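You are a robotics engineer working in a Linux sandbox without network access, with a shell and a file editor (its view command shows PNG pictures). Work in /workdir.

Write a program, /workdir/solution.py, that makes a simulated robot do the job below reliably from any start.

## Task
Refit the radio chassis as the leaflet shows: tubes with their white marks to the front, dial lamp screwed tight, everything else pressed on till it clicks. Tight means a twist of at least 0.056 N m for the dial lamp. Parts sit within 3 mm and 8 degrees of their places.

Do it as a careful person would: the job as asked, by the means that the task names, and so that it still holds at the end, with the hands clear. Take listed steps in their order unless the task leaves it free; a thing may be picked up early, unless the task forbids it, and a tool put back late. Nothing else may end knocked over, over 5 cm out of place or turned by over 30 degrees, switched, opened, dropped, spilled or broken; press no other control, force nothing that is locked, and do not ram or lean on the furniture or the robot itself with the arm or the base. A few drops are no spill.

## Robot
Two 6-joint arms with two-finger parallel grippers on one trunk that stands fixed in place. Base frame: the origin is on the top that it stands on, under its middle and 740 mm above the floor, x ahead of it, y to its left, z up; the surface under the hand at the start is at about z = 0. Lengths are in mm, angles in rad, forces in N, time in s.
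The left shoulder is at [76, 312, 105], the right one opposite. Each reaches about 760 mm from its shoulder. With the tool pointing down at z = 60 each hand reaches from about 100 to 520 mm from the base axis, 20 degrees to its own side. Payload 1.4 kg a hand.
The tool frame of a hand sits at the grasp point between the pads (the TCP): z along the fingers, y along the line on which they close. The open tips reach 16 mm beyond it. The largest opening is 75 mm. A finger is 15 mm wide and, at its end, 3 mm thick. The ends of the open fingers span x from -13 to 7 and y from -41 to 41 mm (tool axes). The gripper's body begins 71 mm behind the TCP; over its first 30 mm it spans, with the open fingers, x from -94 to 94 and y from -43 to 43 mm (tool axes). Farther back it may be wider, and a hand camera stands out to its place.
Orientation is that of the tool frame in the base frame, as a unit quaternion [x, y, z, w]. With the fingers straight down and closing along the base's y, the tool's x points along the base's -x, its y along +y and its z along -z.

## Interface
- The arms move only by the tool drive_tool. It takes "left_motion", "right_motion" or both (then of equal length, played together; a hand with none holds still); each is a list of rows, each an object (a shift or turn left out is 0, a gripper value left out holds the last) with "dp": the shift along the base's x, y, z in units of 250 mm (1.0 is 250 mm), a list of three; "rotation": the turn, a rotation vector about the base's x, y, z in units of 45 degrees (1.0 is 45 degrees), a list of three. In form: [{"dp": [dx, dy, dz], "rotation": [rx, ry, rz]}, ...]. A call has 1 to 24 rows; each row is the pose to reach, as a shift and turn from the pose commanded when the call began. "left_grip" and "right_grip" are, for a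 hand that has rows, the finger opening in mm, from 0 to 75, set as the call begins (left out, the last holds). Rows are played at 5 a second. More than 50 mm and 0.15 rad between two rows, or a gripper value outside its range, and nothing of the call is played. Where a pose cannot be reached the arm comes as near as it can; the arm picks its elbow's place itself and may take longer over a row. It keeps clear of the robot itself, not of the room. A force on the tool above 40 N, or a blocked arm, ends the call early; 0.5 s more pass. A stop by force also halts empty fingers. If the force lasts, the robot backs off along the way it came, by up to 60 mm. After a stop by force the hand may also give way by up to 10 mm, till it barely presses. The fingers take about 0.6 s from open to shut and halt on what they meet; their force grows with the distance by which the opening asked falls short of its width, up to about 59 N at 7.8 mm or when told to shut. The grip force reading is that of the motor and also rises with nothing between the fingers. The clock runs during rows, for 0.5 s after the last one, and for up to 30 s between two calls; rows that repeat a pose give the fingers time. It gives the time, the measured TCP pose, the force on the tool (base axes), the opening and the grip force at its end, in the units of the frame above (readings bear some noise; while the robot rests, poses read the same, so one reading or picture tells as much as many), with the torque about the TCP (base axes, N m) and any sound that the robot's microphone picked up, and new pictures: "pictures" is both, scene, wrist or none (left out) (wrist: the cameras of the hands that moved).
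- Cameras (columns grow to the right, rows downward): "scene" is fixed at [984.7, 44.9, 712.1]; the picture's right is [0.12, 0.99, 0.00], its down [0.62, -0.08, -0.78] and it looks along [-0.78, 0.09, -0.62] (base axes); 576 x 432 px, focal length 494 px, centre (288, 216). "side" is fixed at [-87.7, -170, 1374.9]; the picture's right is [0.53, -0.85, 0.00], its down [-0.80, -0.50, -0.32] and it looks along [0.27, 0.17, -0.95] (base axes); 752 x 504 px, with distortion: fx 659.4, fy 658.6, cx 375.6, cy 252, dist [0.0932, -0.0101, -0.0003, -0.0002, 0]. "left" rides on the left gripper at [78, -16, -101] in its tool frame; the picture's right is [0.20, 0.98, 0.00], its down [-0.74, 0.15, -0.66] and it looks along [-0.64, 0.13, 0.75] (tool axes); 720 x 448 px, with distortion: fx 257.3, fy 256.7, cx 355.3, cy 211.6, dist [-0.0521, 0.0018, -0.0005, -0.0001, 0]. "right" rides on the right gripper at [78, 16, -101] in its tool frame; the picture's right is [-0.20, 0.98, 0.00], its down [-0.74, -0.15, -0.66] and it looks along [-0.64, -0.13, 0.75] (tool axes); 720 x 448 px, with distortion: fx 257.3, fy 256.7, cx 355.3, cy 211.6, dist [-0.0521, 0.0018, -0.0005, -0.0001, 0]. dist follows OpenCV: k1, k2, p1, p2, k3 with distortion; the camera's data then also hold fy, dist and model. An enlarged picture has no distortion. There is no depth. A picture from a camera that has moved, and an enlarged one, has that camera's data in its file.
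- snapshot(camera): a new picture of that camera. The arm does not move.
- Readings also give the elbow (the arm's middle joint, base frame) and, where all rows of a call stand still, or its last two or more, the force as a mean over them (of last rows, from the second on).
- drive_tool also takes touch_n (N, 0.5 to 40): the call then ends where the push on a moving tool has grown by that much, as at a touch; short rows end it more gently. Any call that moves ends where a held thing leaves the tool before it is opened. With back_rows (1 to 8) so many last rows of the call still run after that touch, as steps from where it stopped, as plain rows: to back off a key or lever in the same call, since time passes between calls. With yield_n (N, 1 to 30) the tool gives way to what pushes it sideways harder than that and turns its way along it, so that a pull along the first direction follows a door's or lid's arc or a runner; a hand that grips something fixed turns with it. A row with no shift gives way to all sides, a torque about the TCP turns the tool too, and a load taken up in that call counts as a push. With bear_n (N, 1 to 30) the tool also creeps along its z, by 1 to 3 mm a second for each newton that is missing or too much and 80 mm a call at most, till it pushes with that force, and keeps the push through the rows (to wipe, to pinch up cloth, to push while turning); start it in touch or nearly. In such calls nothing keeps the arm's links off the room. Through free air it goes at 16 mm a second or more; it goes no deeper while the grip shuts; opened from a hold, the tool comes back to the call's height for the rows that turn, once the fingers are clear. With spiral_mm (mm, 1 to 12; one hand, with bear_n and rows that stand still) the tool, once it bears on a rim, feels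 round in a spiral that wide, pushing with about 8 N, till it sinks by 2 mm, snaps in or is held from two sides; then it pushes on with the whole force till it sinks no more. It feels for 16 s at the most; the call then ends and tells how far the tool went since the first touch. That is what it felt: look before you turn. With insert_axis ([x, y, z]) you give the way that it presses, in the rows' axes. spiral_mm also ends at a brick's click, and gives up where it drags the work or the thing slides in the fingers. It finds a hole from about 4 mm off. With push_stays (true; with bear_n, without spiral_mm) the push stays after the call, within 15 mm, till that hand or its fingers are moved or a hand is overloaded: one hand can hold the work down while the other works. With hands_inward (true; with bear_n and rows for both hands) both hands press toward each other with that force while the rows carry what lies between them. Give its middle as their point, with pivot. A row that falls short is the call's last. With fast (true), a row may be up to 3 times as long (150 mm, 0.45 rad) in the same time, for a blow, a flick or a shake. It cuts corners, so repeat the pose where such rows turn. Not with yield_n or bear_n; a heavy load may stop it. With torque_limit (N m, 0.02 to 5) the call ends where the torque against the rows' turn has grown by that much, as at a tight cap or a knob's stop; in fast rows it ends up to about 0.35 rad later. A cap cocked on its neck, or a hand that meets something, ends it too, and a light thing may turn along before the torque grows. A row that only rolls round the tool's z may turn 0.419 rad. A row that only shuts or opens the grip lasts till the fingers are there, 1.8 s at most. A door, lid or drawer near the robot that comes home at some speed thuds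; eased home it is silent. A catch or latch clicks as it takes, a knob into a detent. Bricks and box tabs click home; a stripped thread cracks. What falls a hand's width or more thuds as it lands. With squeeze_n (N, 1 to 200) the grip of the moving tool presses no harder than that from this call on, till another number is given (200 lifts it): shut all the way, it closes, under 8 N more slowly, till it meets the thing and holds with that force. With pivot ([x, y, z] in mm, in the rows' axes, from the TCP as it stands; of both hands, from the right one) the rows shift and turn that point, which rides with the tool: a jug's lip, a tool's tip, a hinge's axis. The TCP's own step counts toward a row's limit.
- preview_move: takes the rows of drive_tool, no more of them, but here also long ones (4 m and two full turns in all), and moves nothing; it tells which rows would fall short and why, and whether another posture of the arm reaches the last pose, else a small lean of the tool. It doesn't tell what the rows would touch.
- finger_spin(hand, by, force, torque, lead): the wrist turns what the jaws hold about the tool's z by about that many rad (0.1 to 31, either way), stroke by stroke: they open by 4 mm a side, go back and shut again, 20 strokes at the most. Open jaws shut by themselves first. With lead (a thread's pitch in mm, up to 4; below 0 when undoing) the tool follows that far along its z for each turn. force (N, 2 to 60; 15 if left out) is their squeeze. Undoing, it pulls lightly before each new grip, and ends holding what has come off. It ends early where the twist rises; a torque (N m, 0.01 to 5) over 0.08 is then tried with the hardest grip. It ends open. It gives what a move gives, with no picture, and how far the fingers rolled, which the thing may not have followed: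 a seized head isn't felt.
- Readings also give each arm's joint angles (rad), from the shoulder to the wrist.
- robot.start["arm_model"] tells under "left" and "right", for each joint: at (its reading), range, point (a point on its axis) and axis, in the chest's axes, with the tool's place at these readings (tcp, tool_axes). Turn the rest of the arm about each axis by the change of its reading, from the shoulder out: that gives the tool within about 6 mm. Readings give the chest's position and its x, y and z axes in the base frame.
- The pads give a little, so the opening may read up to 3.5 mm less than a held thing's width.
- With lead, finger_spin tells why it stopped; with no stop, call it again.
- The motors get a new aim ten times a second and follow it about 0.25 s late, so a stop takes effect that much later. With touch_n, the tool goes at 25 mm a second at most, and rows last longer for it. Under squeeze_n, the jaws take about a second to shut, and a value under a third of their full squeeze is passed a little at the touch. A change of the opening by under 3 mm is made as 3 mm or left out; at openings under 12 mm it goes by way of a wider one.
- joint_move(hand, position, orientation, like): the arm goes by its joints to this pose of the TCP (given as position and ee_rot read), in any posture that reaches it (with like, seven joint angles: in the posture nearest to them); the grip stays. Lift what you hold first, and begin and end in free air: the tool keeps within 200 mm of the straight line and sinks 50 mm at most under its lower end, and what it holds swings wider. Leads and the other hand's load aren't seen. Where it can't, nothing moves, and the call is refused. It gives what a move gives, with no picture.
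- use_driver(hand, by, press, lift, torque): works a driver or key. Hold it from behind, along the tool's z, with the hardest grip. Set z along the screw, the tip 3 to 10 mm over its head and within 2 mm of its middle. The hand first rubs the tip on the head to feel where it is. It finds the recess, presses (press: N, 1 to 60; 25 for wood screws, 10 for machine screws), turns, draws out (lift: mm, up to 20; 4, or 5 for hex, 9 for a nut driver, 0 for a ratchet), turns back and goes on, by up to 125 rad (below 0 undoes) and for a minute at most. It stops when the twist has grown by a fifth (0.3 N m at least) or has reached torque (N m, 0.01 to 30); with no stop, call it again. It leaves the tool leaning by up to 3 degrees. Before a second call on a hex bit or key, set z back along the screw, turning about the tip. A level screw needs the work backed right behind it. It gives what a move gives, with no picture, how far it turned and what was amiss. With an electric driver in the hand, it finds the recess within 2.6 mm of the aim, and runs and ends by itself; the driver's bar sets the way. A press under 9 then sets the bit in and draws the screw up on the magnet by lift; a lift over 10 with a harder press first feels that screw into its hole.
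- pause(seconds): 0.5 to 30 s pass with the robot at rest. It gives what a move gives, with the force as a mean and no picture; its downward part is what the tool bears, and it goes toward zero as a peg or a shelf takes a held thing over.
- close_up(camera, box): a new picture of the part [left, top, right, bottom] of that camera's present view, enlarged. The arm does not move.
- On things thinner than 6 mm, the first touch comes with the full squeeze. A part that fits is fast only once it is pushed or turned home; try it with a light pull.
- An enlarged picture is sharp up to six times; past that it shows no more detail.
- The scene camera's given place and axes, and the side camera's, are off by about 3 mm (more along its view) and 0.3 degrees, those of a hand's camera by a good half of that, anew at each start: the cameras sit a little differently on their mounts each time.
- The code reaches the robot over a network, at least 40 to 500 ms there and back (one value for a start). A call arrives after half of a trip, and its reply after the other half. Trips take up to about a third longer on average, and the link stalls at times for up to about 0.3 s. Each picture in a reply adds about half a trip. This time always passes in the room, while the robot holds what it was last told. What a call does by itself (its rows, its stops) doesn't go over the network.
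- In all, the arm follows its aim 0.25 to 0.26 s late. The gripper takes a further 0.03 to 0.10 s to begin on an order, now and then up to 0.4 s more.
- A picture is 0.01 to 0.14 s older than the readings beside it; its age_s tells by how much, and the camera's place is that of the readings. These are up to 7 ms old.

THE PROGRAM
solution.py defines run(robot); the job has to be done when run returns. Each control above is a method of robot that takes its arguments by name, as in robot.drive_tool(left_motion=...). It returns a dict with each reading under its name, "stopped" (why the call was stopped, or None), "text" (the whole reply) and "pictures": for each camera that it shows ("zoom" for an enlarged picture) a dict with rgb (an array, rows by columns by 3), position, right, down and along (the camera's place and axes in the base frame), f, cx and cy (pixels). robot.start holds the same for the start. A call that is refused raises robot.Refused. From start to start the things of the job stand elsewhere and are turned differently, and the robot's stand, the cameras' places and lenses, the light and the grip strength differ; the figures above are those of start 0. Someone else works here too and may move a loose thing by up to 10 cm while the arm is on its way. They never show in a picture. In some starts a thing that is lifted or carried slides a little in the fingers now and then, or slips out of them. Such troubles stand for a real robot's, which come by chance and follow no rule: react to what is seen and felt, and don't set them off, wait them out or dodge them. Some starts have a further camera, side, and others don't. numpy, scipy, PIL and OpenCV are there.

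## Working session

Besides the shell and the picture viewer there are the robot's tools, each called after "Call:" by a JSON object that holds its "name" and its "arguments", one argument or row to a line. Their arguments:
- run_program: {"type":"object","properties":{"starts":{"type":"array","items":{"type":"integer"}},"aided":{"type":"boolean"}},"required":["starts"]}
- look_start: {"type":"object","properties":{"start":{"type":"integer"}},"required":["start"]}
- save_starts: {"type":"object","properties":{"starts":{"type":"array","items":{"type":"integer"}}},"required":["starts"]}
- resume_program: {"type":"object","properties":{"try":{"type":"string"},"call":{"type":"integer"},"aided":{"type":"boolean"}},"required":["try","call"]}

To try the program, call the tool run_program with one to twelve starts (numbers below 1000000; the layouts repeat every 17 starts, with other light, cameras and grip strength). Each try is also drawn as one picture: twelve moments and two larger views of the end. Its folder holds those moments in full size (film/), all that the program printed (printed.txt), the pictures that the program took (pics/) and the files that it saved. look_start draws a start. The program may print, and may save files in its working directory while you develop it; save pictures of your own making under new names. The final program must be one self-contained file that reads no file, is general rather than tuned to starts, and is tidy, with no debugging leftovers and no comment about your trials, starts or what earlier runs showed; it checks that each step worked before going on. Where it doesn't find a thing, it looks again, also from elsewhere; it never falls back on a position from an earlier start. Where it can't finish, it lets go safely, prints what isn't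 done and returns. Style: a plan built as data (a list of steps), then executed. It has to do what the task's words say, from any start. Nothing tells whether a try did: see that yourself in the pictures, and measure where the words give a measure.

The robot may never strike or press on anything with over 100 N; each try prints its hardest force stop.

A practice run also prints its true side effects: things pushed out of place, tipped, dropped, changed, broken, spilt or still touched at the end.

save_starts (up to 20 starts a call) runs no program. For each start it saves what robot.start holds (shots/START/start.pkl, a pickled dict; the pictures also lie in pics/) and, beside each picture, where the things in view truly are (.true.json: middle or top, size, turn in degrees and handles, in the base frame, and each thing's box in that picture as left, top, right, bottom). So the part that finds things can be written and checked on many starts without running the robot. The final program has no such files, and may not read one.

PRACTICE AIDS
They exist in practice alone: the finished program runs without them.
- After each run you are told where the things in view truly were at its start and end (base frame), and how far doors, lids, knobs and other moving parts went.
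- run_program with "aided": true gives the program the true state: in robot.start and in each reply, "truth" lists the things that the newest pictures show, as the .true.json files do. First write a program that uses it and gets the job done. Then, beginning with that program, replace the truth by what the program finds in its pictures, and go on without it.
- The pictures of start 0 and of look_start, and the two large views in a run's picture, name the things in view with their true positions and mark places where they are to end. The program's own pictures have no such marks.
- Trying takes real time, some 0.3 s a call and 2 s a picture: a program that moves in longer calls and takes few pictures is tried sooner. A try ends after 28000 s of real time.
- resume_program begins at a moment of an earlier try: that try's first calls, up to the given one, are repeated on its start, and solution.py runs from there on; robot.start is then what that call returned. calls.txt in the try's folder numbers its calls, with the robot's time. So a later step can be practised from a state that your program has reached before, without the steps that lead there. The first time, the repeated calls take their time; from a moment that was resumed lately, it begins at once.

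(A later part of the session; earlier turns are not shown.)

```bash
cd /workdir && cat src/00_head.py src/10_geometry.py src/25_things.py
```

```text
"""Refit the radio chassis: dial lamp, five tubes, two coil covers, two shields, three knobs.

Lengths are in mm, angles in rad, forces in N.  Poses are 4 x 4 matrices in the base frame.
"""
from collections import namedtuple
from contextlib import suppress
from copy import copy
from functools import lru_cache

import cv2
import numpy as np
from scipy import ndimage
from scipy.spatial.transform import Rotation

DEG = np.pi / 180
# ---------------------------------------------------------------- geometry


def norm(v):
    return np.sqrt(np.einsum("...i,...i->...", v, v))


def unit(v):
    return v / np.maximum(norm(v), 1e-9)[..., None]


def stack(*columns):
    return np.stack(np.broadcast_arrays(*columns), -1).astype(float)


def shift(x=0, y=0, z=0):
    p = stack(x, y, z)
    pose = np.zeros(p.shape[:-1] + (4, 4)) + np.eye(4)
    pose[..., :3, 3] = p
    return pose


def turn(axis, angle):
    i, j = {"x": (1, 2), "y": (2, 0), "z": (0, 1)}[axis]
    pose = np.zeros(np.shape(angle) + (4, 4)) + np.eye(4)
    pose[..., i, i] = pose[..., j, j] = np.cos(angle)
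    pose[..., j, i] = np.sin(angle)
    pose[..., i, j] = -np.sin(angle)
    return pose


def frame(origin, axes):
    pose = shift(*np.moveaxis(np.asarray(origin, float), -1, 0))
    pose[..., :3, :3] = axes
    return pose


def origin(pose):
    return pose[..., :3, 3]


def inverse(pose):
    back = np.swapaxes(pose[..., :3, :3], -1, -2)
    return frame(-(back @ pose[..., :3, 3:])[..., 0], back)


def rotate(pose, vectors):
    return vectors @ np.swapaxes(pose[..., :3, :3], -1, -2)


def apply(pose, points):
    return rotate(pose, points) + (origin(pose)[..., None, :] if pose.ndim > 2 else origin(pose))


def motion(step, about):
    """The pose change given by a shift and a rotation vector about a point."""
    step = np.asarray(step, float)
    axes = Rotation.from_rotvec(step[..., 3:].reshape(-1, 3)).as_matrix()
    axes = axes.reshape(step.shape[:-1] + (3, 3))
    return frame(step[..., :3] + about - axes @ about, axes)


def difference(a, b):
    """The shift and the rotation vector that carry pose a to pose b."""
    change = b[..., :3, :3] @ np.swapaxes(a[..., :3, :3], -1, -2)
    turned = Rotation.from_matrix(change.reshape(-1, 3, 3)).as_rotvec()
    return np.concatenate([origin(b) - origin(a), turned.reshape(change.shape[:-1])], -1)


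def blend(a, b, share):
    return motion(np.multiply.outer(share, difference(a, b)), origin(a)) @ a


def grid(*axes):
    return [values.ravel() for values in np.meshgrid(*axes, indexing="ij")]


def spread(low, high, step):
    """Evenly spaced values, the middles of equal pieces about one step long."""
    count = max(1, int(round(abs(high - low) / step)))
    return low + (np.arange(count) + 0.5) * (high - low) / count


def wrap(angle):
    return (angle + np.pi) % (2 * np.pi) - np.pi


def heading(pose):
    return np.arctan2(pose[..., 1, 0], pose[..., 0, 0])


def lean(pose):
    return np.arccos(np.clip(pose[..., 2, 2], -1, 1))
# ---------------------------------------------------------------- the radio and its parts
# The frames of the board and the chassis: x to the back, y to the left, z up from the table.

LEAFLET_SLOPE = 0.45
FELT, PLATE, RACK = 9.0, 49.0, 22.0  # heights of the board, the chassis and the tube racks
SOCKETS = {"black": [(-24, 140), (58, -98)], "small": [(-8, -125), (58, 12)], "large": [(58, 72)]}
LAMP_HOLDER = (-12, 85)
COILS = [(58, -44), (58, -152)]
SHAFTS = [(-70, 65), (-70, -5), (-70, -75)]
PLACES = {"lamp": [LAMP_HOLDER], **SOCKETS, "cover": COILS, "shield": SOCKETS["small"], "knob": SHAFTS}
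RACK_HOLES = {"lamp": [(-75, 280)], "black": [(0, 305), (0, 370)],
              "small": [(75, 240), (75, 305)], "large": [(75, 370)]}
BOARD_LABEL = stack(*grid((-122, -103), (-55, 55)), FELT)


def chassis_shape():
    shape = Shape().block((-95, -180, FELT), (95, 180, PLATE - 0.3), top=False)
    shape.rectangle((-93.2, -178.3), (93.2, 178.3), PLATE, step=8)
    for kind, places in SOCKETS.items():
        foot = [] if kind == "small" else [(16.3, PLATE, OUT, OUT)]
        for at in places:
            shape.lathe([(16.3, PLATE), (16.3, 54), (16.3, 60)],
                        [(16.3, 60, OUT, UP), (4.4, 60.5, UP, UP)] + foot, [(54, 60)], at)
    shape.lathe([(7.2, PLATE), (7.2, 53), (7.2, 67)],
                [(4.7, 67, UP, UP), (11.2, PLATE, OUT, UP)], [(53, 67)], LAMP_HOLDER)
    for at in COILS:
        shape.lathe([(15.6, PLATE), (15.6, 55.8), (5.5, 55.8), (5.5, 68), (10.4, 68), (10.4, 74), (5.5, 74),
                     (5.5, 83), (10.4, 83), (10.4, 89), (5.5, 89), (5.5, 99)],
                    [(15.6, PLATE, OUT, OUT), (15.6, 55.8, OUT, UP), (10.4, 89, OUT, UP), (5.5, 99, OUT, UP)],
                    at=at)
    for at in SHAFTS:
        shape.lathe([(5.7, PLATE), (5.7, 53), (5.7, 65), (2.9, 65), (2.9, 74)],
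                    [(5.7, 65, OUT, UP), (2.9, 74, OUT, UP)], [(53, 74)], at)
    shape.block((-26.2, -55.4, PLATE), (14.4, 45.3, 79.1), step=4)  # dial
    shape.block((29, 115.2, PLATE), (87.5, 173.8, 94), top=False, foot=True)  # transformer
    return shape.block((35, 121, 93), (82, 168, 105), top=False)


def board_shape():
    shape = Shape().block((-130, -420, 0), (130, 420, FELT), top=False)
    shape.rectangle((-130, -420), (130, 420), 8, step=10)
    for x in (-124, 124):  # the felt's long edges
        shape.line((x, -416, 8.6), (x, 416, 8.6), step=10)
    shape.block((-95, 260, 8.6), (-55, 300, 24.7), foot=True)
    shape.block((-25, 275, 8.6), (25, 400, RACK), foot=True)
    return shape.block((50, 210, 8.6), (100, 400, RACK), foot=True)


def leaflet_shape():
    """The leaflet on its stand, from the middle of its lower front edge."""
    shape = Shape().block((0, -210, 0), (193, 210, 265), top=False, slope=LEAFLET_SLOPE)
    top, face = 265 * LEAFLET_SLOPE, unit(np.array([-1, 0, LEAFLET_SLOPE]))
    shape.line((0, -210, 0), (0, 210, 0), (face, face), 12).line((top, -210, 265), (top, 210, 265), step=12)
    for y in (-210, 210):
        shape.line((0, y, 0), (top, y, 265), (face, -face), 12)
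    return shape


@lru_cache(None)
def robot_shape(side):
    """What an arm has to keep clear of: the mast, both feet and the other arm at rest."""
    shape = Shape().lathe([(52, 0), (52, 45), (25, 50), (25, 900)])
    for y in (300, -300):
        shape.lathe([(45, 0), (45, 60), (52, 70), (52, 150)], at=(60, y))
        shape.block((20, y - 100, 0), (100, y + 100, 35), top=False)
    shape.lathe([(45, 150), (45, 300), (70, 330), (70, 900)], at=(60, -300 * side))
    return shape.lathe([(55, 200), (55, 900)], at=(10, -225 * side))


PINS = [(4, 0), (9.5, 2), (9.5, 11.5)]
GLASS_BASE = PINS + [(15.7, 11.5), (16.1, 33), (14.5, 33)]
GLASS_RINGS = [(15.9, 11.5, OUT, DOWN), (16.1, 32.5, OUT, UP)]

# A part's z axis runs from the end that goes onto the chassis to its top.
PART_SHAPES = {
    "lamp": Shape().lathe(
        [(2, 0), (4.7, 2), (4.7, 12), (6.4, 12), (7.9, 17), (8.5, 23), (8.3, 29), (6.9, 34), (4.5, 38.5), (2, 41)],
        [(6.4, 12, OUT, DOWN)], [(2, 41)], step=2),
    "black": Shape().lathe(
        PINS + [(15.8, 11.5), (15.8, 18), (14.7, 19.5), (14.7, 22), (12.4, 24), (12.4, 60), (10.8, 63.3)],
        [(15.8, 11.5, OUT, DOWN), (16, 18, OUT, UP), (10.8, 63.3, 30 * DEG, UP)], [(11, 18), (24, 64)]),
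    "small": Shape().lathe(
        GLASS_BASE + [(14.5, 70), (13.5, 75.6), (11, 79.8), (6.5, 82.3), (0.5, 83)], GLASS_RINGS, [(11, 83)]),
    "large": Shape().lathe(
        GLASS_BASE + [(15.2, 38), (22, 62), (23, 70), (22.2, 77), (16, 89), (14.6, 93), (14.5, 101), (12.8, 105.5),
                      (8, 109), (0.5, 110)], GLASS_RINGS, [(11, 110)]),
    "cover": Shape().lathe(
        [(18.3, 0), (18.3, 2.5), (17.6, 4), (17.6, 56), (15, 60), (2.5, 61), (2.5, 62)],
        [(18.3, 0, OUT, DOWN), (16.8, -0.2, DOWN, DOWN), (15, 60, 30 * DEG, UP)], [(0, 60)]),
    "shield": Shape().lathe(
        [(19.3, 0), (19.3, 10), (19.7, 11), (19.7, 81.5), (17.7, 87.7), (11, 89)],
        [(19.3, 0, OUT, DOWN), (17.7, 87.7, 15 * DEG, UP), (11, 89, UP, UP)], [(0, 88)]),
    "knob": Shape().lathe(
        [(14.9, 0), (14.9, 3), (13.1, 5), (12.4, 16.5), (10.6, 19.3), (0.5, 20.5)],
        [(14.9, 0, OUT, DOWN), (14.9, 3, OUT, 45 * DEG), (10.6, 19.3, 30 * DEG, UP)], [(0, 19.3)], step=2.5),
}

# holds: the height on the part's axis that is gripped, how far beyond the TCP it lies, the width there.
# gates: the heights at which its lower end meets something to go over or into; seat: where that end rests.
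# push: the force that makes it click home; showing: the least score in a picture at a new and at a known place.
# shades: pairs of (radius, height) on it, the first darker than the second, that tell its ends apart.
# mark: the (radius, height) of points on its white mark, which is on its -x side.
Kind = namedtuple("Kind", "name count colour holds gates seat push showing shades mark", defaults=((), ()))
GLASS_MARK = [(16.5, z) for z in (14, 16, 25, 27, 29, 31)]
OPAQUE, CLEAR = (0.76, 0.68), (0.62, 0.43)
KINDS = {
    "cover": Kind("coil cover", 2, "copper", [(42, 4, 35), (50, 6, 35)], (99, 56), 49, 24, OPAQUE,
                  shades=[((11, -0.7), (18.3, 9))]),
    "shield": Kind("tube shield", 2, "silver", [(58, 3, 39.5), (72, 5, 39.5)], (132, 82, 60), 49, 24, OPAQUE,
                   shades=[((20, 64), (20, 54)), ((20, 72), (20, 81))]),
    "large": Kind("large glass tube", 1, "brown", [(70, 0, 46), (97, 8, 29)], (60.5,), 49, 20, CLEAR, mark=GLASS_MARK),
    "small": Kind("small glass tube", 2, "brown", [(54, 0, 29), (62, 2, 29)], (60.5,), 49, 20, CLEAR, mark=GLASS_MARK),
    "black": Kind("black tube", 2, "black", [(48, 0, 25), (54, 4, 25)], (60.5,), 49, 20, OPAQUE,
                  mark=[(16.4, 15), (16.4, 17), (12.8, 28), (12.8, 30), (12.8, 32), (12.8, 34)]),
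    "knob": Kind("knob", 3, "cream", [(11, 6, 26), (11, 10, 26)], (74,), 65, 12, OPAQUE),
    "lamp": Kind("dial lamp", 1, "white", [(25, 6, 17), (25, 11, 17)], (67,), 56.3, 2, (0.66, 0.5),
                 shades=[((5.2, 7), (8.9, 24))]),
}

# The mean and the spread of each colour's redness, yellowness and lightness.
COLOURS = {
    "table": ((-0.06, 0.26, 4.7), (0.035, 0.05, 0.3)),
    "felt": ((0.26, 0.10, 4.65), (0.035, 0.04, 0.3)),
    "wood": ((0.27, 0.24, 5.15), (0.07, 0.07, 0.2)),
    "copper": ((0.66, -0.01, 4.4), (0.11, 0.10, 0.45)),
    "silver": ((0.09, 0.05, 4.95), (0.06, 0.055, 0.42)),
    "cream": ((0.06, 0.15, 5.35), (0.08, 0.075, 0.25)),
    "white": ((0.05, 0.07, 5.3), (0.07, 0.07, 0.22)),
    "brown": ((0.45, 0.0, 3.9), (0.10, 0.15, 0.4)),
    "black": ((0.12, 0.03, 3.9), (0.09, 0.08, 0.35)),
}
```

```bash
cd /workdir && cat src/20_shapes.py src/30_vision.py
```

```text
# ---------------------------------------------------------------- shapes of things

FAR = 60.0  # distances are exact up to here
UP, DOWN, OUT = 90 * DEG, -90 * DEG, 0.0  # the ways that a face next to a ring may look


class Shape:
    """The solid volume of a rigid thing and the edges that a camera sees of it."""

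    def __init__(self):
        self.solids = []
        self.creases = np.zeros((0, 4, 3))  # point, tangent and the normals of both faces
        self.walls = np.zeros((0, 5))  # axis x, axis y, radius, height, slope
        self.low, self.high = np.full(3, np.inf), np.full(3, -np.inf)

    def _solid(self, low, high, distance):
        self.solids.append((np.array(low), np.array(high), distance))
        self.low, self.high = np.minimum(self.low, low), np.maximum(self.high, high)
        self.corners = stack(*grid(*zip(self.low, self.high)))

    def _crease(self, *vectors):
        self.creases = np.vstack([self.creases, np.stack(np.broadcast_arrays(*vectors), 1)])

    def line(self, a, b, faces=((0, 0, 1), (0, 0, 1)), step=5):
        a, b = np.array(a, float), np.array(b, float)
        length = norm(b - a)
        if length > 8:
            along = unit(b - a)
            self._crease(a + np.outer(spread(2, length - 2, step), along), along, *faces)
        return self

    def rectangle(self, low, high, z, foot=False, step=5):
        corners = [(low[0], low[1], z), (high[0], low[1], z), (high[0], high[1], z), (low[0], high[1], z)]
        for i, side in enumerate([(0, -1, 0), (1, 0, 0), (0, 1, 0), (-1, 0, 0)]):
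            self.line(corners[i], corners[(i + 1) % 4], (side, side if foot else (0, 0, 1)), step)
        return self

    def block(self, low, high, top=True, foot=False, step=5, slope=0):
        """A box whose front may slope back."""
        middle, half = np.add(low, high) / 2, np.subtract(high, low) / 2

        def distance(points):
            beyond = np.abs(points - middle) - half
            if slope:
                front = (points[:, 2] * slope + low[0] - points[:, 0]) / np.hypot(1, slope)
                beyond[:, 0] = np.maximum(beyond[:, 0], front)
            return norm(np.maximum(beyond, 0)) + np.minimum(beyond.max(-1), 0)

        self._solid(low, high, distance)
        if top:
            self.rectangle(low, high, high[2], False, step)
        if foot:
            self.rectangle(low, high, low[2], True, step)
        return self

    def lathe(self, profile, rings=(), walls=(), at=(0, 0), step=3):
        """A body of revolution from (radius, height) corners, with its rings and its outline."""
        radii, heights = np.array(profile, float).T
        widest, bottom, top, cell = radii.max(), heights[0], heights[-1], 0.25
        r, z = np.arange(0, widest + FAR, cell), np.arange(bottom - FAR, top + FAR, cell)
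        inside = r[:, None] <= np.interp(z, heights, radii, -1, -1)
        table = np.float32(ndimage.distance_transform_edt(~inside) - ndimage.distance_transform_edt(inside)) * cell

        def distance(points):
            i = np.hypot(points[:, 0] - at[0], points[:, 1] - at[1]) / cell + 0.5
            j = (points[:, 2] - z[0]) / cell + 0.5
            return table[i.astype(int).clip(0, len(r) - 1), j.astype(int).clip(0, len(z) - 1)]

        self._solid((at[0] - widest, at[1] - widest, bottom), (at[0] + widest, at[1] + widest, top), distance)
        for radius, height, *faces in rings:
            a = spread(0, 2 * np.pi, min(step / radius, 0.6))
            c, s = np.cos(a), np.sin(a)
            self._crease(stack(at[0] + radius * c, at[1] + radius * s, height), stack(-s, c, 0),
                         *[stack(c * np.cos(face), s * np.cos(face), np.sin(face)) for face in faces])
        for (r0, z0), (r1, z1) in zip(profile, profile[1:]):
            if z1 > z0 and any(low <= z0 and z1 <= high for low, high in walls):
                t = spread(0, 1, step / np.hypot(r1 - r0, z1 - z0))
                wall = stack(*at, r0 + t * (r1 - r0), z0 + t * (z1 - z0), (r1 - r0) / (z1 - z0))
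                self.walls = np.vstack([self.walls, wall])
        self.profile = radii, heights
        return self

    def skin(self, step):
        """Points on the side of a body of revolution."""
        radii, heights = self.profile
        z, a = grid(np.linspace(0, heights[-1], 2 + int(heights[-1] / step)), spread(0, 2 * np.pi, step / radii.max()))
        r = np.interp(z, heights, radii)
        return stack(r * np.cos(a), r * np.sin(a), z)

    def distance(self, points, reach):
        result = np.full(len(points), float(reach))
        lowest, highest = points.min(0), points.max(0)
        for low, high, distance in self.solids:
            if (lowest < high + reach).all() and (highest > low - reach).all():
                near = within(points, low - reach, high + reach)
                result[near] = np.minimum(result[near], distance(points[near]))
        return result

    def edges(self, eye, thin=1):
        """Edge points, their tangents and whether they face the eye (or each of many eyes)."""
        eye = eye[..., None, :]
        point, tangent, face_a, face_b = np.moveaxis(self.creases[::thin], 1, 0)
        sight = unit(eye - point)
        facing = [np.maximum((sight * face_a).sum(-1), (sight * face_b).sum(-1)) > 0.05]
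        points, tangents = [point + 0 * sight], [tangent + 0 * sight]
        x, y, radius, z, slope = self.walls[::thin].T
        dx, dy = eye[..., 0] - x, eye[..., 1] - y
        grazing = (radius + slope * (eye[..., 2] - z)) / np.maximum(np.hypot(dx, dy), 1e-6)
        for sign in (1, -1):
            a = np.arctan2(dy, dx) + sign * np.arccos(grazing.clip(-1, 1))
            points.append(stack(x + radius * np.cos(a), y + radius * np.sin(a), z))
            tangents.append(stack(slope * np.cos(a), slope * np.sin(a), 1))
            facing.append(np.abs(grazing) < 0.97)
        return np.concatenate(points, -2), np.concatenate(tangents, -2), np.concatenate(facing, -1)


class Body:
    """A shape at a pose."""

    def __init__(self, shape, pose):
        self.shape, self.pose = shape, pose


def within(points, low, high):
    """The indices of the points inside a box."""
    index = np.flatnonzero(points[:, 2] < high[2])
    for axis in (1, 0, 2):
        column = points[index, axis]
        index = index[(column > low[axis]) & (column < high[axis])]
    return index


def distance_to(bodies, points, reach=FAR):
    """How far the points are from the table and the nearest body, up to reach; negative inside."""
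    flat = points.reshape(-1, 3)
    result = np.minimum(flat[:, 2], reach)
    for body in bodies:
        corners = apply(body.pose, body.shape.corners)
        near = within(flat, corners.min(0) - reach, corners.max(0) + reach)
        if len(near):
            result[near] = np.minimum(result[near], body.shape.distance(apply(inverse(body.pose), flat[near]), reach))
    return result.reshape(points.shape[:-1])
# ---------------------------------------------------------------- pictures

Fit = namedtuple("Fit", "move information quality count")
SIGHT_STEPS = np.geomspace(1.2, 260, 36)[:, None]


def camera_pose(picture):
    u, _, v = np.linalg.svd(stack(picture["right"], picture["down"], picture["along"]))
    return frame(picture["position"], u @ v)


def sample(image, uv):
    return cv2.remap(image, uv[..., 0].astype(np.float32), uv[..., 1].astype(np.float32), cv2.INTER_LINEAR)


class View:
    """A picture, the pose of its camera, and the part of it that the robot hides."""

    def __init__(self, picture, pose):
        self.pose, self.rgb = pose, picture["rgb"]
        self.focal = np.array([picture["f"], picture.get("fy", picture["f"])], float)
        self.centre = np.array([picture["cx"], picture["cy"]]) - 0.5
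        self.lens = np.array(picture.get("dist", np.zeros(5)), float)
        self.blind = np.zeros(self.rgb.shape[:2], np.uint8)
        self.cast = np.zeros(3)  # what the camera adds to every tone
        self.posture = None  # the arm that took it, its joint angles and their strain

    def moved(self, pose):
        view = copy(self)
        view.pose = pose
        return view

    @lru_cache(3)
    def gradient(self):
        tone = cv2.GaussianBlur(np.sqrt(self.rgb.astype(np.float32) / 255 + 0.03), (0, 0), 0.8)
        return [cv2.Sobel(tone, cv2.CV_32F, *way) / 8 for way in ((1, 0), (0, 1))]

    def tones(self, points):
        """The redness, yellowness and lightness of the picture at these points."""
        uv = self.project(points.reshape(-1, 3))
        rgb = [ndimage.map_coordinates(self.rgb[..., i], uv.T[::-1], float, 1) for i in range(3)]
        red, green, blue = np.log(np.array(rgb) + 8)
        return stack(red - green, 2 * green - red - blue, (red + green + blue) / 3).reshape(points.shape) - self.cast

    def pixels(self, local):
        x, y = np.moveaxis((local[..., :2] / np.maximum(local[..., 2:], 1e-3)).clip(-2.1, 2.1), -1, 0)
        k1, k2, p1, p2, k3 = self.lens
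        r = x * x + y * y
        scale = 1 + r * (k1 + r * (k2 + r * k3))
        return np.stack([x * scale + 2 * p1 * x * y + p2 * (r + 2 * x * x),
                         y * scale + 2 * p2 * x * y + p1 * (r + 2 * y * y)], -1) * self.focal + self.centre

    def project(self, points):
        return self.pixels(apply(inverse(self.pose), points))

    def shows(self, points, uv=None):
        """Which points fall on the picture, clear of the robot."""
        uv = self.project(points) if uv is None else uv
        size = np.array(self.blind.shape[::-1])
        i = uv.astype(int).clip(0, size - 1)
        ahead = (points - origin(self.pose)) @ self.pose[:3, 2] > 15
        return ahead & ((uv > 3) & (uv < size - 4)).all(-1) & (self.blind[i[..., 1], i[..., 0]] == 0)

    def sees(self, points, bodies):
        """Which points are shown and hidden by none of the bodies."""
        seen = self.shows(points)
        sight = origin(self.pose) - points[seen]
        steps = np.minimum(SIGHT_STEPS, norm(sight)[:, None, None])
        seen[seen] = distance_to(bodies, points[seen, None] + unit(sight)[:, None] * steps, 1).min(1) > -0.45
        return seen

    def hide(self, hulls, margin=5):
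        """Leave the convex hulls of these point sets out of every measurement."""
        mask = np.zeros_like(self.blind)
        for points in hulls:
            local = apply(inverse(self.pose), points)
            local = local[local[:, 2] > 2]
            if len(local) > 2:
                hull = cv2.convexHull((local[:, :2] / local[:, 2:]).astype(np.float32))[:, 0]
                outline = np.linspace(hull, np.roll(hull, -1, 0), 12, axis=1).reshape(-1, 2)
                cv2.fillPoly(mask, [self.pixels(stack(*outline.T, 1)).astype(np.int32)], 1)
        self.blind = self.blind | cv2.dilate(mask, np.ones((2 * margin + 1,) * 2, np.uint8))
        return self

    def normals(self, points, tangents):
        uv = self.project(points)
        along = unit(self.project(points + 0.2 * tangents) - uv)
        return uv, along[..., ::-1] * (-1, 1)

    @lru_cache(4)
    def edge_maps(self, blur):
        """For eight directions, how much more edge there is at each pixel than around it."""
        (gx, gy), maps = self.gradient(), []
        for a in np.arange(8) * np.pi / 8:
            c, s = np.float32(np.cos(a)), np.float32(np.sin(a))
            edge = np.maximum(norm(gx * c + gy * s) - norm(gy * c - gx * s), 0) ** 2
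            edge = cv2.dilate(edge / (edge + 0.03 ** 2), np.ones((3, 3)))
            maps.append(cv2.GaussianBlur(edge, (0, 0), blur) - cv2.GaussianBlur(edge, (0, 0), 6 + 2 * blur))
        return np.array(maps, np.float16)

    def edge_peaks(self, uv, normal, reach):
        """Places and strengths of the edges met along each normal."""
        along = np.arange(-reach, reach + 0.25, 0.5)
        gx, gy = (sample(g, uv[:, None] + normal[:, None] * along[:, None]) for g in self.gradient())
        c, s = normal[:, 0, None, None], normal[:, 1, None, None]
        edge = np.maximum(norm(gx * c + gy * s) - norm(gy * c - gx * s), 0)
        before, here, after = edge[:, :-2], edge[:, 1:-1], edge[:, 2:]
        peak = (here >= before) & (here > after)
        place = along[1:-1] + peak * 0.25 * (before - after) / np.minimum(before + after - 2 * here, -1e-9)
        return place, peak * here ** 2 / (here ** 2 + 0.025 ** 2)


def edge_scores(view, shape, poses, blur=1.2, thin=1):
    """For each pose, the sum of the edge evidence on the shape's outline and the number of points shown."""
    maps, totals, counts = view.edge_maps(blur), [], []
    size = np.array(view.blind.shape[::-1])
    for batch in np.array_split(poses, 1 + len(poses) * (len(shape.creases) + len(shape.walls)) // (thin * 100000)):
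        points, tangents, facing = shape.edges(origin(inverse(batch) @ view.pose), thin)
        points = apply(batch, points)
        uv, normal = view.normals(points, rotate(batch, tangents))
        shown = facing & view.shows(points, uv)
        i = np.rint(uv).astype(int).clip(0, size - 1)
        way = np.rint(np.arctan2(normal[..., 1], normal[..., 0]) * 8 / np.pi).astype(int) % 8
        totals.append((maps[way, i[..., 1], i[..., 0]] * shown).sum(-1, dtype=float))
        counts.append(shown.sum(-1))
    return np.concatenate(totals), np.concatenate(counts)


def register(views, bodies, others, about, prior, widths=(4, 2.5, 1.5, 1, 0.8)):
    """The small joint motion of the bodies that lays their edges on those of the views.

    The prior is the information matrix of that motion about the given point.
    """
    def edges(view, move):
        found = []
        for body in bodies:
            pose = move @ body.pose
            points, tangents, facing = body.shape.edges(origin(inverse(pose) @ view.pose))
            found.append((apply(pose, points), rotate(pose, tangents), facing))
        return [np.concatenate(column) for column in zip(*found)]

    move, total, visible = np.eye(4), np.zeros(6), []
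    for view in views:
        points, _, facing = edges(view, move)
        facing[facing] = view.sees(points[facing], [*bodies, *others])
        visible.append(facing)
    for width in widths:
        rows = []
        for view, seen in zip(views, visible):
            points, tangents, facing = edges(view, move)
            keep = seen & facing & view.shows(points)
            if keep.any():
                points = points[keep]
                uv, normal = view.normals(points, tangents[keep])
                slope = stack(*[((view.project(points + 0.01 * e) - uv) * normal).sum(1) * 100 for e in np.eye(3)])
                rows.append((np.c_[slope, np.cross(points - about, slope)],
                             *view.edge_peaks(uv, normal, 3 * width + 1)))
        if not rows:
            return Fit(np.eye(4), np.zeros((6, 6)), 0.0, 0)
        jacobian, place, strength = (np.vstack(column) for column in zip(*rows))
        step = np.zeros(6)
        for _ in range(6):
            belief = strength * np.exp(-0.5 * ((place - (jacobian @ step)[:, None]) / width) ** 2)
            support = belief.sum(1)
            aim = (belief * place).sum(1) / (support + 1e-9)
            weight = support / (support + 0.15)
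            weighted = jacobian.T * weight / (2 * width) ** 2
            information = weighted @ jacobian
            step = np.linalg.solve(information + prior, weighted @ aim - prior @ total)
        move, total = motion(step, about) @ move, total + step
    return Fit(move, information, weight.mean(), len(weight))


def certainty(*deviations, axes=None):
    """The information matrix for these standard deviations, along the axes of a pose if one is given."""
    information = np.diag(1 / np.square(np.array(deviations, float)))
    if axes is None:
        return information
    turned = np.kron(np.eye(2), axes[:3, :3])
    return turned @ information @ turned.T
```

```bash
cd /workdir && cat src/40_arm.py src/50_motion.py
```

```text
# ---------------------------------------------------------------- arm geometry

SIDES = {"left": 1, "right": -1}
FEET = {side: shift(60, 300 * sign, 105) for side, sign in SIDES.items()}
HAND_DOWN = np.diag([-1.0, 1, -1, 1])
FLANGE_TO_TCP = shift(44, 0, 166.25)
JOINT_LOW = np.array([-2.58, -1.536, -1.536, -3.107, -1.536, -2.059])
JOINT_HIGH = np.array([2.58, 2.059, 1.483, -0.035, 1.536, 2.059])
STRETCHED = -46 * DEG  # beyond this elbow angle the arm follows badly
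INWARD = 94 * DEG  # beyond this swing the wrist meets the mast
STIFFNESS = np.array([80, 80, 80, 10, 10, 10.0])  # N m / rad
LINK_MASSES = np.array([1.2, 0.9, 0.45, 0.4, 0.6])  # kg, from the upper arm to the hand
JOINT_AXES = [(2, 1), (1, 1), (1, 1), (1, 1), (0, -1), (2, -1)]  # column of each link frame, and sign


def link_frames(q):
    """The frames of the six links and of the tool, from the foot of the arm at shoulder height."""
    q = np.moveaxis(q, -1, 0)
    steps = [turn("z", q[0]), shift(x=20) @ turn("y", q[1]), shift(z=264) @ turn("y", q[2]),
             shift(245, 0, 60) @ turn("y", q[3]), shift(z=-74) @ turn("x", -q[4]), turn("z", -q[5]),
             HAND_DOWN @ FLANGE_TO_TCP]
    for i in range(1, 7):
        steps[i] = steps[i - 1] @ steps[i]
    return steps


def joint_axes(frames):
    return np.stack([sign * f[..., :3, column] for f, (column, sign) in zip(frames, JOINT_AXES)], -2)


def jacobian(q, point):
    """How a point that rides with the tool moves with each joint; the point is in the tool's frame."""
    frames = link_frames(q)
    at = origin(frames[6] @ shift(*np.moveaxis(point, -1, 0)))
    return np.cross(joint_axes(frames), at[..., None, :] - np.stack([origin(f) for f in frames[:6]], -2))


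def solve_joints(tool):
    """The elbow-up joint angles for a tool pose; the elbow is straight where the arm is too short."""
    wrist = tool @ inverse(FLANGE_TO_TCP) @ HAND_DOWN
    x, y, z = np.moveaxis(origin(wrist), -1, 0)
    swing = np.arctan2(y, x)
    wrist = turn("z", -swing) @ wrist
    tilt, pitch = np.arcsin(wrist[..., 1, 2].clip(-1, 1)), np.arctan2(wrist[..., 0, 2], wrist[..., 2, 2])
    roll = -heading(turn("x", tilt) @ turn("y", -pitch) @ wrist)
    out, up, forearm = np.hypot(x, y) - 20 + 74 * np.sin(pitch), z + 74 * np.cos(pitch), np.hypot(245, 60)
    cosine = (out ** 2 + up ** 2 - 264 ** 2 - forearm ** 2) / (2 * 264 * forearm)
    bend = np.arccos(cosine.clip(-1, 1))
    shoulder = np.arctan2(out, up) - np.arctan2(forearm * np.sin(bend), 264 + forearm * np.cos(bend))
    elbow = bend - np.arctan2(245, 60)
    return stack(swing, shoulder, elbow, pitch - shoulder - elbow, tilt, roll)


def joint_room(q):
    return np.minimum(q - JOINT_LOW, JOINT_HIGH - q).min(-1)


def gravity_torques(q):
    frames = link_frames(q)
    joints, axes = np.stack([origin(f) for f in frames[:6]], -2), joint_axes(frames)
    middles = np.stack([joints[..., 1:3, :].mean(-2), joints[..., 2:4, :].mean(-2), joints[..., 3:5, :].mean(-2),
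                        joints[..., 4, :], joints[..., 4, :] + 70 * frames[6][..., :3, 2]], -2)
    borne = np.triu(np.ones((6, 5)), -1) * LINK_MASSES * 9.81e-3
    moment = borne @ middles - borne.sum(1)[:, None] * joints
    return moment[..., 0] * axes[..., 1] - moment[..., 1] * axes[..., 0]


class ArmModel:
    """Where the tool and its camera truly are for given motor readings, learnt from pictures.

    The terms: joint offsets, bending under load, backlash, the arm's foot, the camera's mount.
    """

    USUAL = np.r_[np.zeros(6), 0.0005, 0.0007, 0.0007, 0.005, 0.009, 0.006,
                  0.0025, 0.0015, 0.0015, 0.001, 0.001, 0.0013, np.zeros(12)]
    SPREAD = np.r_[np.full(6, 0.03), 0.0003, 0.0005, 0.0007, 0.002, 0.004, 0.004, np.full(6, 0.001),
                   10, 10, 6, np.full(3, 0.02), np.full(3, 1.7), np.full(3, 0.003)]

    def __init__(self, side, mount):
        self.side, self.foot, self.mount = side, FEET[side], mount
        self.forget()

    def forget(self):
        self.terms, self.covariance, self.fixes = self.USUAL.copy(), np.diag(self.SPREAD ** 2), []

    def base(self, terms):
        return self.foot @ motion(terms[..., 18:24], np.zeros(3))

    @staticmethod
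    def joint_errors(q, strain, terms):
        load = gravity_torques(q) + strain
        return terms[..., :6] + terms[..., 6:12] * load + terms[..., 12:18] * np.tanh(load / 0.1)

    def tool(self, q, strain=0, terms=None):
        terms = self.terms if terms is None else terms
        return self.base(terms) @ link_frames(q + self.joint_errors(q, strain, terms))[6]

    def camera_mount(self, terms=None):
        return self.mount @ motion((self.terms if terms is None else terms)[..., 24:], np.zeros(3))

    def joints(self, tool, strain=0):
        """The readings at which the tool truly has this pose, and their room to the joint limits."""
        true = solve_joints(inverse(self.base(self.terms)) @ tool)
        q = true - self.joint_errors(true, strain, self.terms)
        swing = q[..., 0] * SIDES[self.side]
        return q, np.min([joint_room(q), joint_room(true), q[..., 2] - STRETCHED, INWARD + swing], 0)

    def linearised(self, q, strain):
        """The camera poses at these readings and how they change with each term."""
        terms = (self.terms + np.vstack([0 * self.SPREAD, 0.01 * np.diag(self.SPREAD)]))[:, None]
        cameras = self.tool(q, strain, terms) @ self.camera_mount(terms)
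        return cameras[0], np.moveaxis(difference(cameras[0], cameras[1:]), 0, -1) * 100 / self.SPREAD

    def noise(self, camera):
        """The covariance of what the model cannot explain of a camera pose."""
        lever = np.eye(6)
        lever[:3, 3:] = np.cross(np.eye(3), origin(camera) - origin(camera @ inverse(self.mount))).T
        return lever @ np.diag([0.5 ** 2] * 3 + [0.002 ** 2] * 3) @ lever.T

    def uncertainty(self, q, strain):
        cameras, slopes = self.linearised(q[None], strain[None])
        return slopes[0] @ self.covariance @ slopes[0].T + self.noise(cameras[0])

    def learn(self, q, strain, camera, information):
        weight = np.linalg.inv(np.linalg.inv(information + certainty(*[50] * 3, *[0.3] * 3)) + self.noise(camera))
        self.fixes.append((q, strain, camera, weight))
        q, strain, seen, weight = (np.array(column) for column in zip(*self.fixes))
        for round_ in range(3):
            cameras, slopes = self.linearised(q, strain)
            miss = difference(cameras, seen)
            trust = 1 / (1 + np.einsum("ni,nij,nj->n", miss, weight, miss) / 25)
            trust[-1] = trust[-1] if round_ else 1.0
            weighted = np.swapaxes(slopes, 1, 2) @ (weight * trust[:, None, None])
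            self.covariance = np.linalg.inv((weighted @ slopes).sum(0) + certainty(*self.SPREAD))
            self.terms = self.terms + self.covariance @ (
                (weighted @ miss[..., None]).sum(0)[:, 0] + (self.USUAL - self.terms) / self.SPREAD ** 2)


# ---------------------------------------------------------------- hand geometry (tool frame)

# Cuts through a finger: z, least x, inner and outer y beyond the half opening.
FINGER = np.array([(16, -5, 0, 3), (-7, -25, 0, 7.5), (-27, -43, 1, 14), (-47, -70, 2, 26), (-63, -97, 2, 28)])
FINGER_EDGE = 7.0


def box_points(low, high, step):
    points = stack(*grid(*[np.linspace(a, b, 2 + int((b - a) / step)) for a, b in zip(low, high)]))
    return points[(np.isclose(points, low) | np.isclose(points, high)).any(-1)]


@lru_cache(16)
def finger_points(opening):
    points = []
    for z in (16, 12, 7, 1, -7, -17, -27, -37, -47, -55, -63):
        back, inner, outer = (np.interp(-z, -FINGER[:, 0], column) for column in FINGER.T[1:])
        x, y, sign = grid(np.linspace(back, FINGER_EDGE, 2 + int((FINGER_EDGE - back) / (9 - z / 4))),
                          (inner, outer), (-1, 1))
        points.append(stack(x, sign * (opening / 2 + y), z))
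    return np.vstack(points)


def palm_points(side):
    y = -16 * SIDES[side]
    return np.vstack([box_points((-97, -43, -87), (5, 43, -64), 16),
                      box_points((-73, -28, -190), (-17, 28, -95), 30),
                      box_points((-17, y - 8, -126), (66, y + 8, -108), 20),
                      box_points((64, y - 19, -125), (102, y + 19, -87), 20)])


@lru_cache(None)
def guarded_points(side):
    """The hand as the robot keeps it clear of its own body: wide open, and solid between the fingers."""
    fingers = [(x, share * (37.5 + outer), z) for z, back, _, outer in FINGER
               for x in (back, FINGER_EDGE) for share in (-1, -0.5, 0, 0.5, 1)]
    return np.vstack([fingers, palm_points(side)])


def self_clearance(side, q):
    """The safe share of the way that is left before the robot stops the hand short of its body or upper arm."""
    frames, points = link_frames(q), guarded_points(side)
    hand = apply(FEET[side] @ frames[6], points)
    body = robot_shape(SIDES[side]).distance(hand.reshape(-1, 3), 40).reshape(hand.shape[:-1])
    x, y, z = np.moveaxis(apply(inverse(frames[1]) @ frames[6], points), -1, 0)
    return 0.6 * np.minimum(body - 10, norm(stack(x, y, np.minimum(z, 0))) - 27).min(-1)


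def hand_hulls(opening):
    """Convex pieces that cover what the hand's own camera sees of the hand."""
    fingers = [np.array([(x, sign * (opening / 2 + y), z + 1) for z, back, inner, outer in FINGER
                         for x in (back, FINGER_EDGE + 1) for y in (inner, outer)]) for sign in (1, -1)]
    half = max(45, opening / 2 + 28)
    return fingers + [stack(*grid((-97, 7), (-half, half), (-62, -88))),
                      stack(*grid((-75, -12), (-32, 32), (-80, -170)))]
# ---------------------------------------------------------------- moving an arm

FAST, BRISK, SLOW = 1.0, 0.4, 0.12  # shares of the longest row
ROW_SHIFT, ROW_TURN = 40.0, 0.115
MOST_LAG = 118.0  # an arm that is held back farther from its aim counts as blocked

# By how much each joint must aim ahead, backwards and forwards, to move against its friction.
LEAD = np.array([(-0.38, -1.1, -1.17, -0.75, -0.62, -0.5), (0.38, 0.92, 0.68, 0.78, 0.62, 0.5)]) * DEG


class Setback(Exception):
    """A move did not go as planned; the step starts again from what is seen."""


class Link:
    """The robot, its latest readings and what it has heard."""

    def __init__(self, robot):
        self.robot, self.readings, self.sounds = robot, robot.start, ""

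    @property
    def clicked(self):
        """Whether something has snapped in and not come out again."""
        return self.sounds.rfind("snap") > self.sounds.rfind("pop")

    def call(self, control, **arguments):
        try:
            reply = getattr(self.robot, control)(**arguments)
        except self.robot.Refused as refusal:
            raise Setback(f"{control} was refused: {refusal}") from refusal
        self.readings = {**self.readings, **reply}
        self.sounds += str(reply.get("heard", ""))
        return reply


def deflection(q, point, force):
    """How far beyond q the soft joints must aim to press with this force at a point of the tool's frame."""
    return jacobian(q, point) @ np.asarray(force, float) / (1000 * STIFFNESS)


def lag(q, aim):
    return norm(origin(link_frames(aim)[6]) - origin(link_frames(q)[6]))


def leading(q, way):
    """The aim at which the joints come to q when they move this way."""
    return q + LEAD.mean(0) + way * (LEAD[1] - LEAD[0]) / 2


def backed_off(tool, distance):
    """The tool moved as steeply upward as it can without sweeping its fingers sideways."""
    across = tool[..., :3, 1]
    return frame(origin(tool) + distance * unit((0, 0, 1) - across * across[..., 2:]), tool[..., :3, :3])


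class Arm:
    def __init__(self, link, side):
        self.link, self.side = link, side
        self.aim, self.rest = self.q, np.array([0.95 * SIDES[side], -0.45, 0.1, -0.25, 0, 0])
        camera = camera_pose(link.readings["pictures"][side])
        self.model = ArmModel(side, inverse(FEET[side] @ link_frames(self.q)[6]) @ camera)
        self.trim = np.eye(4)  # what the last picture showed to be left of the model's error
        self.palm = palm_points(side)
        self.robot = Body(robot_shape(SIDES[side]), np.eye(4))
        self.load, self.grasp = None, None  # the held part, and the tool's pose in its frame
        self.first_grasp = None  # that pose as it was when the part was taken or last slid

    def read(self, name):
        return np.array(self.link.readings[f"{self.side}_{name}"], float)

    @property
    def q(self):
        q = self.read("joint angles")[[0, 1, 3, 4, 5, 6]] - np.array([0, 0, 1, 1, 1, 0]) * np.pi / 2
        return q * (-1, 1, 1, 1, -1, -1) if self.side == "left" else q

    @property
    def opening(self):
        return float(self.read("grip_width"))

    @property
    def empty(self):
        return self.opening < 8

    @property
    def parked(self):
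        return np.abs(self.q - self.rest).max() < 0.1

    @property
    def strain(self):
        return STIFFNESS * (self.q - self.aim)

    @property
    def tool(self):
        return self.trim @ self.model.tool(self.q, self.strain)

    @property
    def tip(self):
        """The lower end of the held part, in the tool's frame."""
        return origin(inverse(self.grasp))

    def solve(self, tool):
        return self.model.joints(inverse(self.trim) @ tool)

    def joints(self, tool):
        return self.model.joints(inverse(self.trim) @ tool, self.strain)[0]

    def clearance(self, q, bodies, opening, grasp=None, enough=17):
        """How far the hand, the forearm and the load stay from the bodies, beyond what each needs."""
        tools, joints = self.trim @ self.model.tool(q), [origin(f) for f in link_frames(q)[2:5]]
        pieces = [(apply(tools, finger_points(opening)), 0), (apply(tools, self.palm), 5)]
        if grasp is not None:
            pieces.append((apply(tools @ inverse(grasp), self.load.shape.skin(12)), 0))
        shares = np.array([(0.5, 0.5, 0), (0.25, 0.75, 0), (0, 1, 0), (0, 0.5, 0.5), (0, 0, 1)])
        pieces.append((apply(self.model.base(self.model.terms), shares @ np.stack(joints, -2)), 42))
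        gaps = [distance_to([*bodies, self.robot], points, need + enough).min(-1) - need for points, need in pieces]
        return np.min([*gaps, self_clearance(self.side, q)], 0)

    def commanded(self, q):
        return self.model.foot @ link_frames(q)[6]

    def play(self, aims, grip=None, **options):
        """Send joint aims as rows of the tool's pose."""
        aims = np.clip(aims, JOINT_LOW + 0.012, JOINT_HIGH - 0.012)
        while len(aims):
            batch, aims = np.split(self.split(np.vstack([self.aim, aims])), [24])
            steps = difference(self.commanded(self.aim), self.commanded(batch))
            arguments = {f"{self.side}_motion": [
                {"dp": (step[:3] / 250).tolist(), "rotation": (step[3:] / (45 * DEG)).tolist()} for step in steps]}
            if grip is not None:
                arguments[f"{self.side}_grip"] = float(grip)
            reply = self.link.call("drive_tool", **arguments, **options)
            self.aim = batch[-1]
            if self.load:
                self.load.pose = self.tool @ inverse(self.grasp)
            if reply["stopped"] or "out of reach" in reply["text"]:
                self.aim = leading(self.q, 0)
                self.resync()
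                if reply["stopped"] or lag(self.q, batch[-1]) > 20:
                    raise Setback(reply["stopped"] or "a pose was out of reach")

    def split(self, aims):
        """The aims after the first, with more put in wherever a row would be too long."""
        tools = self.commanded(aims)
        steps = difference(tools[:-1], tools[1:])
        counts = np.ceil(np.maximum(norm(steps[:, :3]) / 47, norm(steps[:, 3:]) / 0.14) + 1e-6).astype(int)
        return np.vstack([np.linspace(a, b, n + 1)[1:] for a, b, n in zip(aims, aims[1:], counts)])

    def paced(self, path, pace):
        """Points of a dense joint path, one for each row, starting and ending gently."""
        tools = self.commanded(path)
        steps = difference(tools[:-1], tools[1:])
        cost = np.maximum(norm(steps[:, :3]) / ROW_SHIFT, norm(steps[:, 3:]) / ROW_TURN) / pace
        done = np.r_[0, np.cumsum(cost + 1e-9)]
        rows = np.arange(np.ceil(done[-1] + 0.5 + (pace > SLOW)))
        ramp = np.minimum(np.minimum((rows + 1) / 2, (len(rows) - rows) / 3), 1)
        marks = np.cumsum(ramp) / ramp.sum() * done[-1]
        return stack(*[np.interp(marks, done, column) for column in path.T])

    def follow(self, legs, pace, **options):
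        """Move along dense joint paths, aiming ahead of them by what friction takes."""
        rows = np.vstack([self.paced(leg, pace) for leg in legs])
        way = np.clip(np.diff(np.vstack([legs[0][:1], rows]), axis=0) / (0.03 * DEG), -1, 1)
        aims = leading(rows, way)
        self.play(np.vstack([aims, aims[-1]]), **options)

    def line(self, *tools, pace=BRISK):
        shares = np.linspace(0, 1, 20)
        self.follow([self.joints(blend(a, b, shares)) for a, b in zip((self.tool, *tools), tools)], pace)

    def rise(self, height):
        self.line(shift(z=height) @ self.tool if self.load else backed_off(self.tool, height))

    def resync(self):
        """Set the commanded pose to the aim outright; rows only shift it, so what they fell short by stays in it."""
        pose = self.commanded(self.aim)
        with suppress(Setback):
            self.link.call("joint_move", hand=self.side, position=origin(pose).tolist(),
                           orientation=Rotation.from_matrix(pose[:3, :3]).as_quat().tolist(),
                           like=self.read("joint angles").tolist())

    def grip(self, opening, rows=1, **options):
        self.play(np.array([self.aim] * rows), grip=opening, **options)

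    def align(self, point, target, tolerance, tries=6):
        """Bring a point of the tool's frame over the target with the joints that have the least friction."""
        for attempt in range(tries + 1):
            miss = (target - apply(self.tool, point))[:2]
            if norm(miss) < tolerance or attempt == tries:
                return norm(miss)
            levers = jacobian(self.q, point)[:, :2] * np.array([1, 0, 0, 1, 1, 0])[:, None]
            change = np.linalg.lstsq(levers.T, miss, rcond=None)[0]
            change *= np.abs(change) * norm(levers) > 0.2
            self.play(np.array([leading(self.q + change, np.sign(change))] * 2))

    def sink(self, point, height):
        """Lower a point of the tool's frame to this height with the shoulder alone."""
        way = np.array([0, 1, 0, 0, 0, 0])
        change = way * (height - apply(self.tool, point)[2]) / jacobian(self.q, point)[1, 2]
        self.ease(leading(self.q + change, way))

    def press(self, tool, force):
        """Aim for this pose and bear down on the held part's lower end with this force."""
        q = self.joints(tool)
        beyond = deflection(q, self.tip, (0, 0, -force))
        self.ease(leading(q + beyond * min(1, MOST_LAG / lag(self.q, q + beyond)), 0))

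    def relax(self):
        self.ease(leading(self.q, 0))

    def ease(self, aim):
        self.play(np.vstack([np.linspace(self.aim, aim, 4)[1:], aim, aim]))
```

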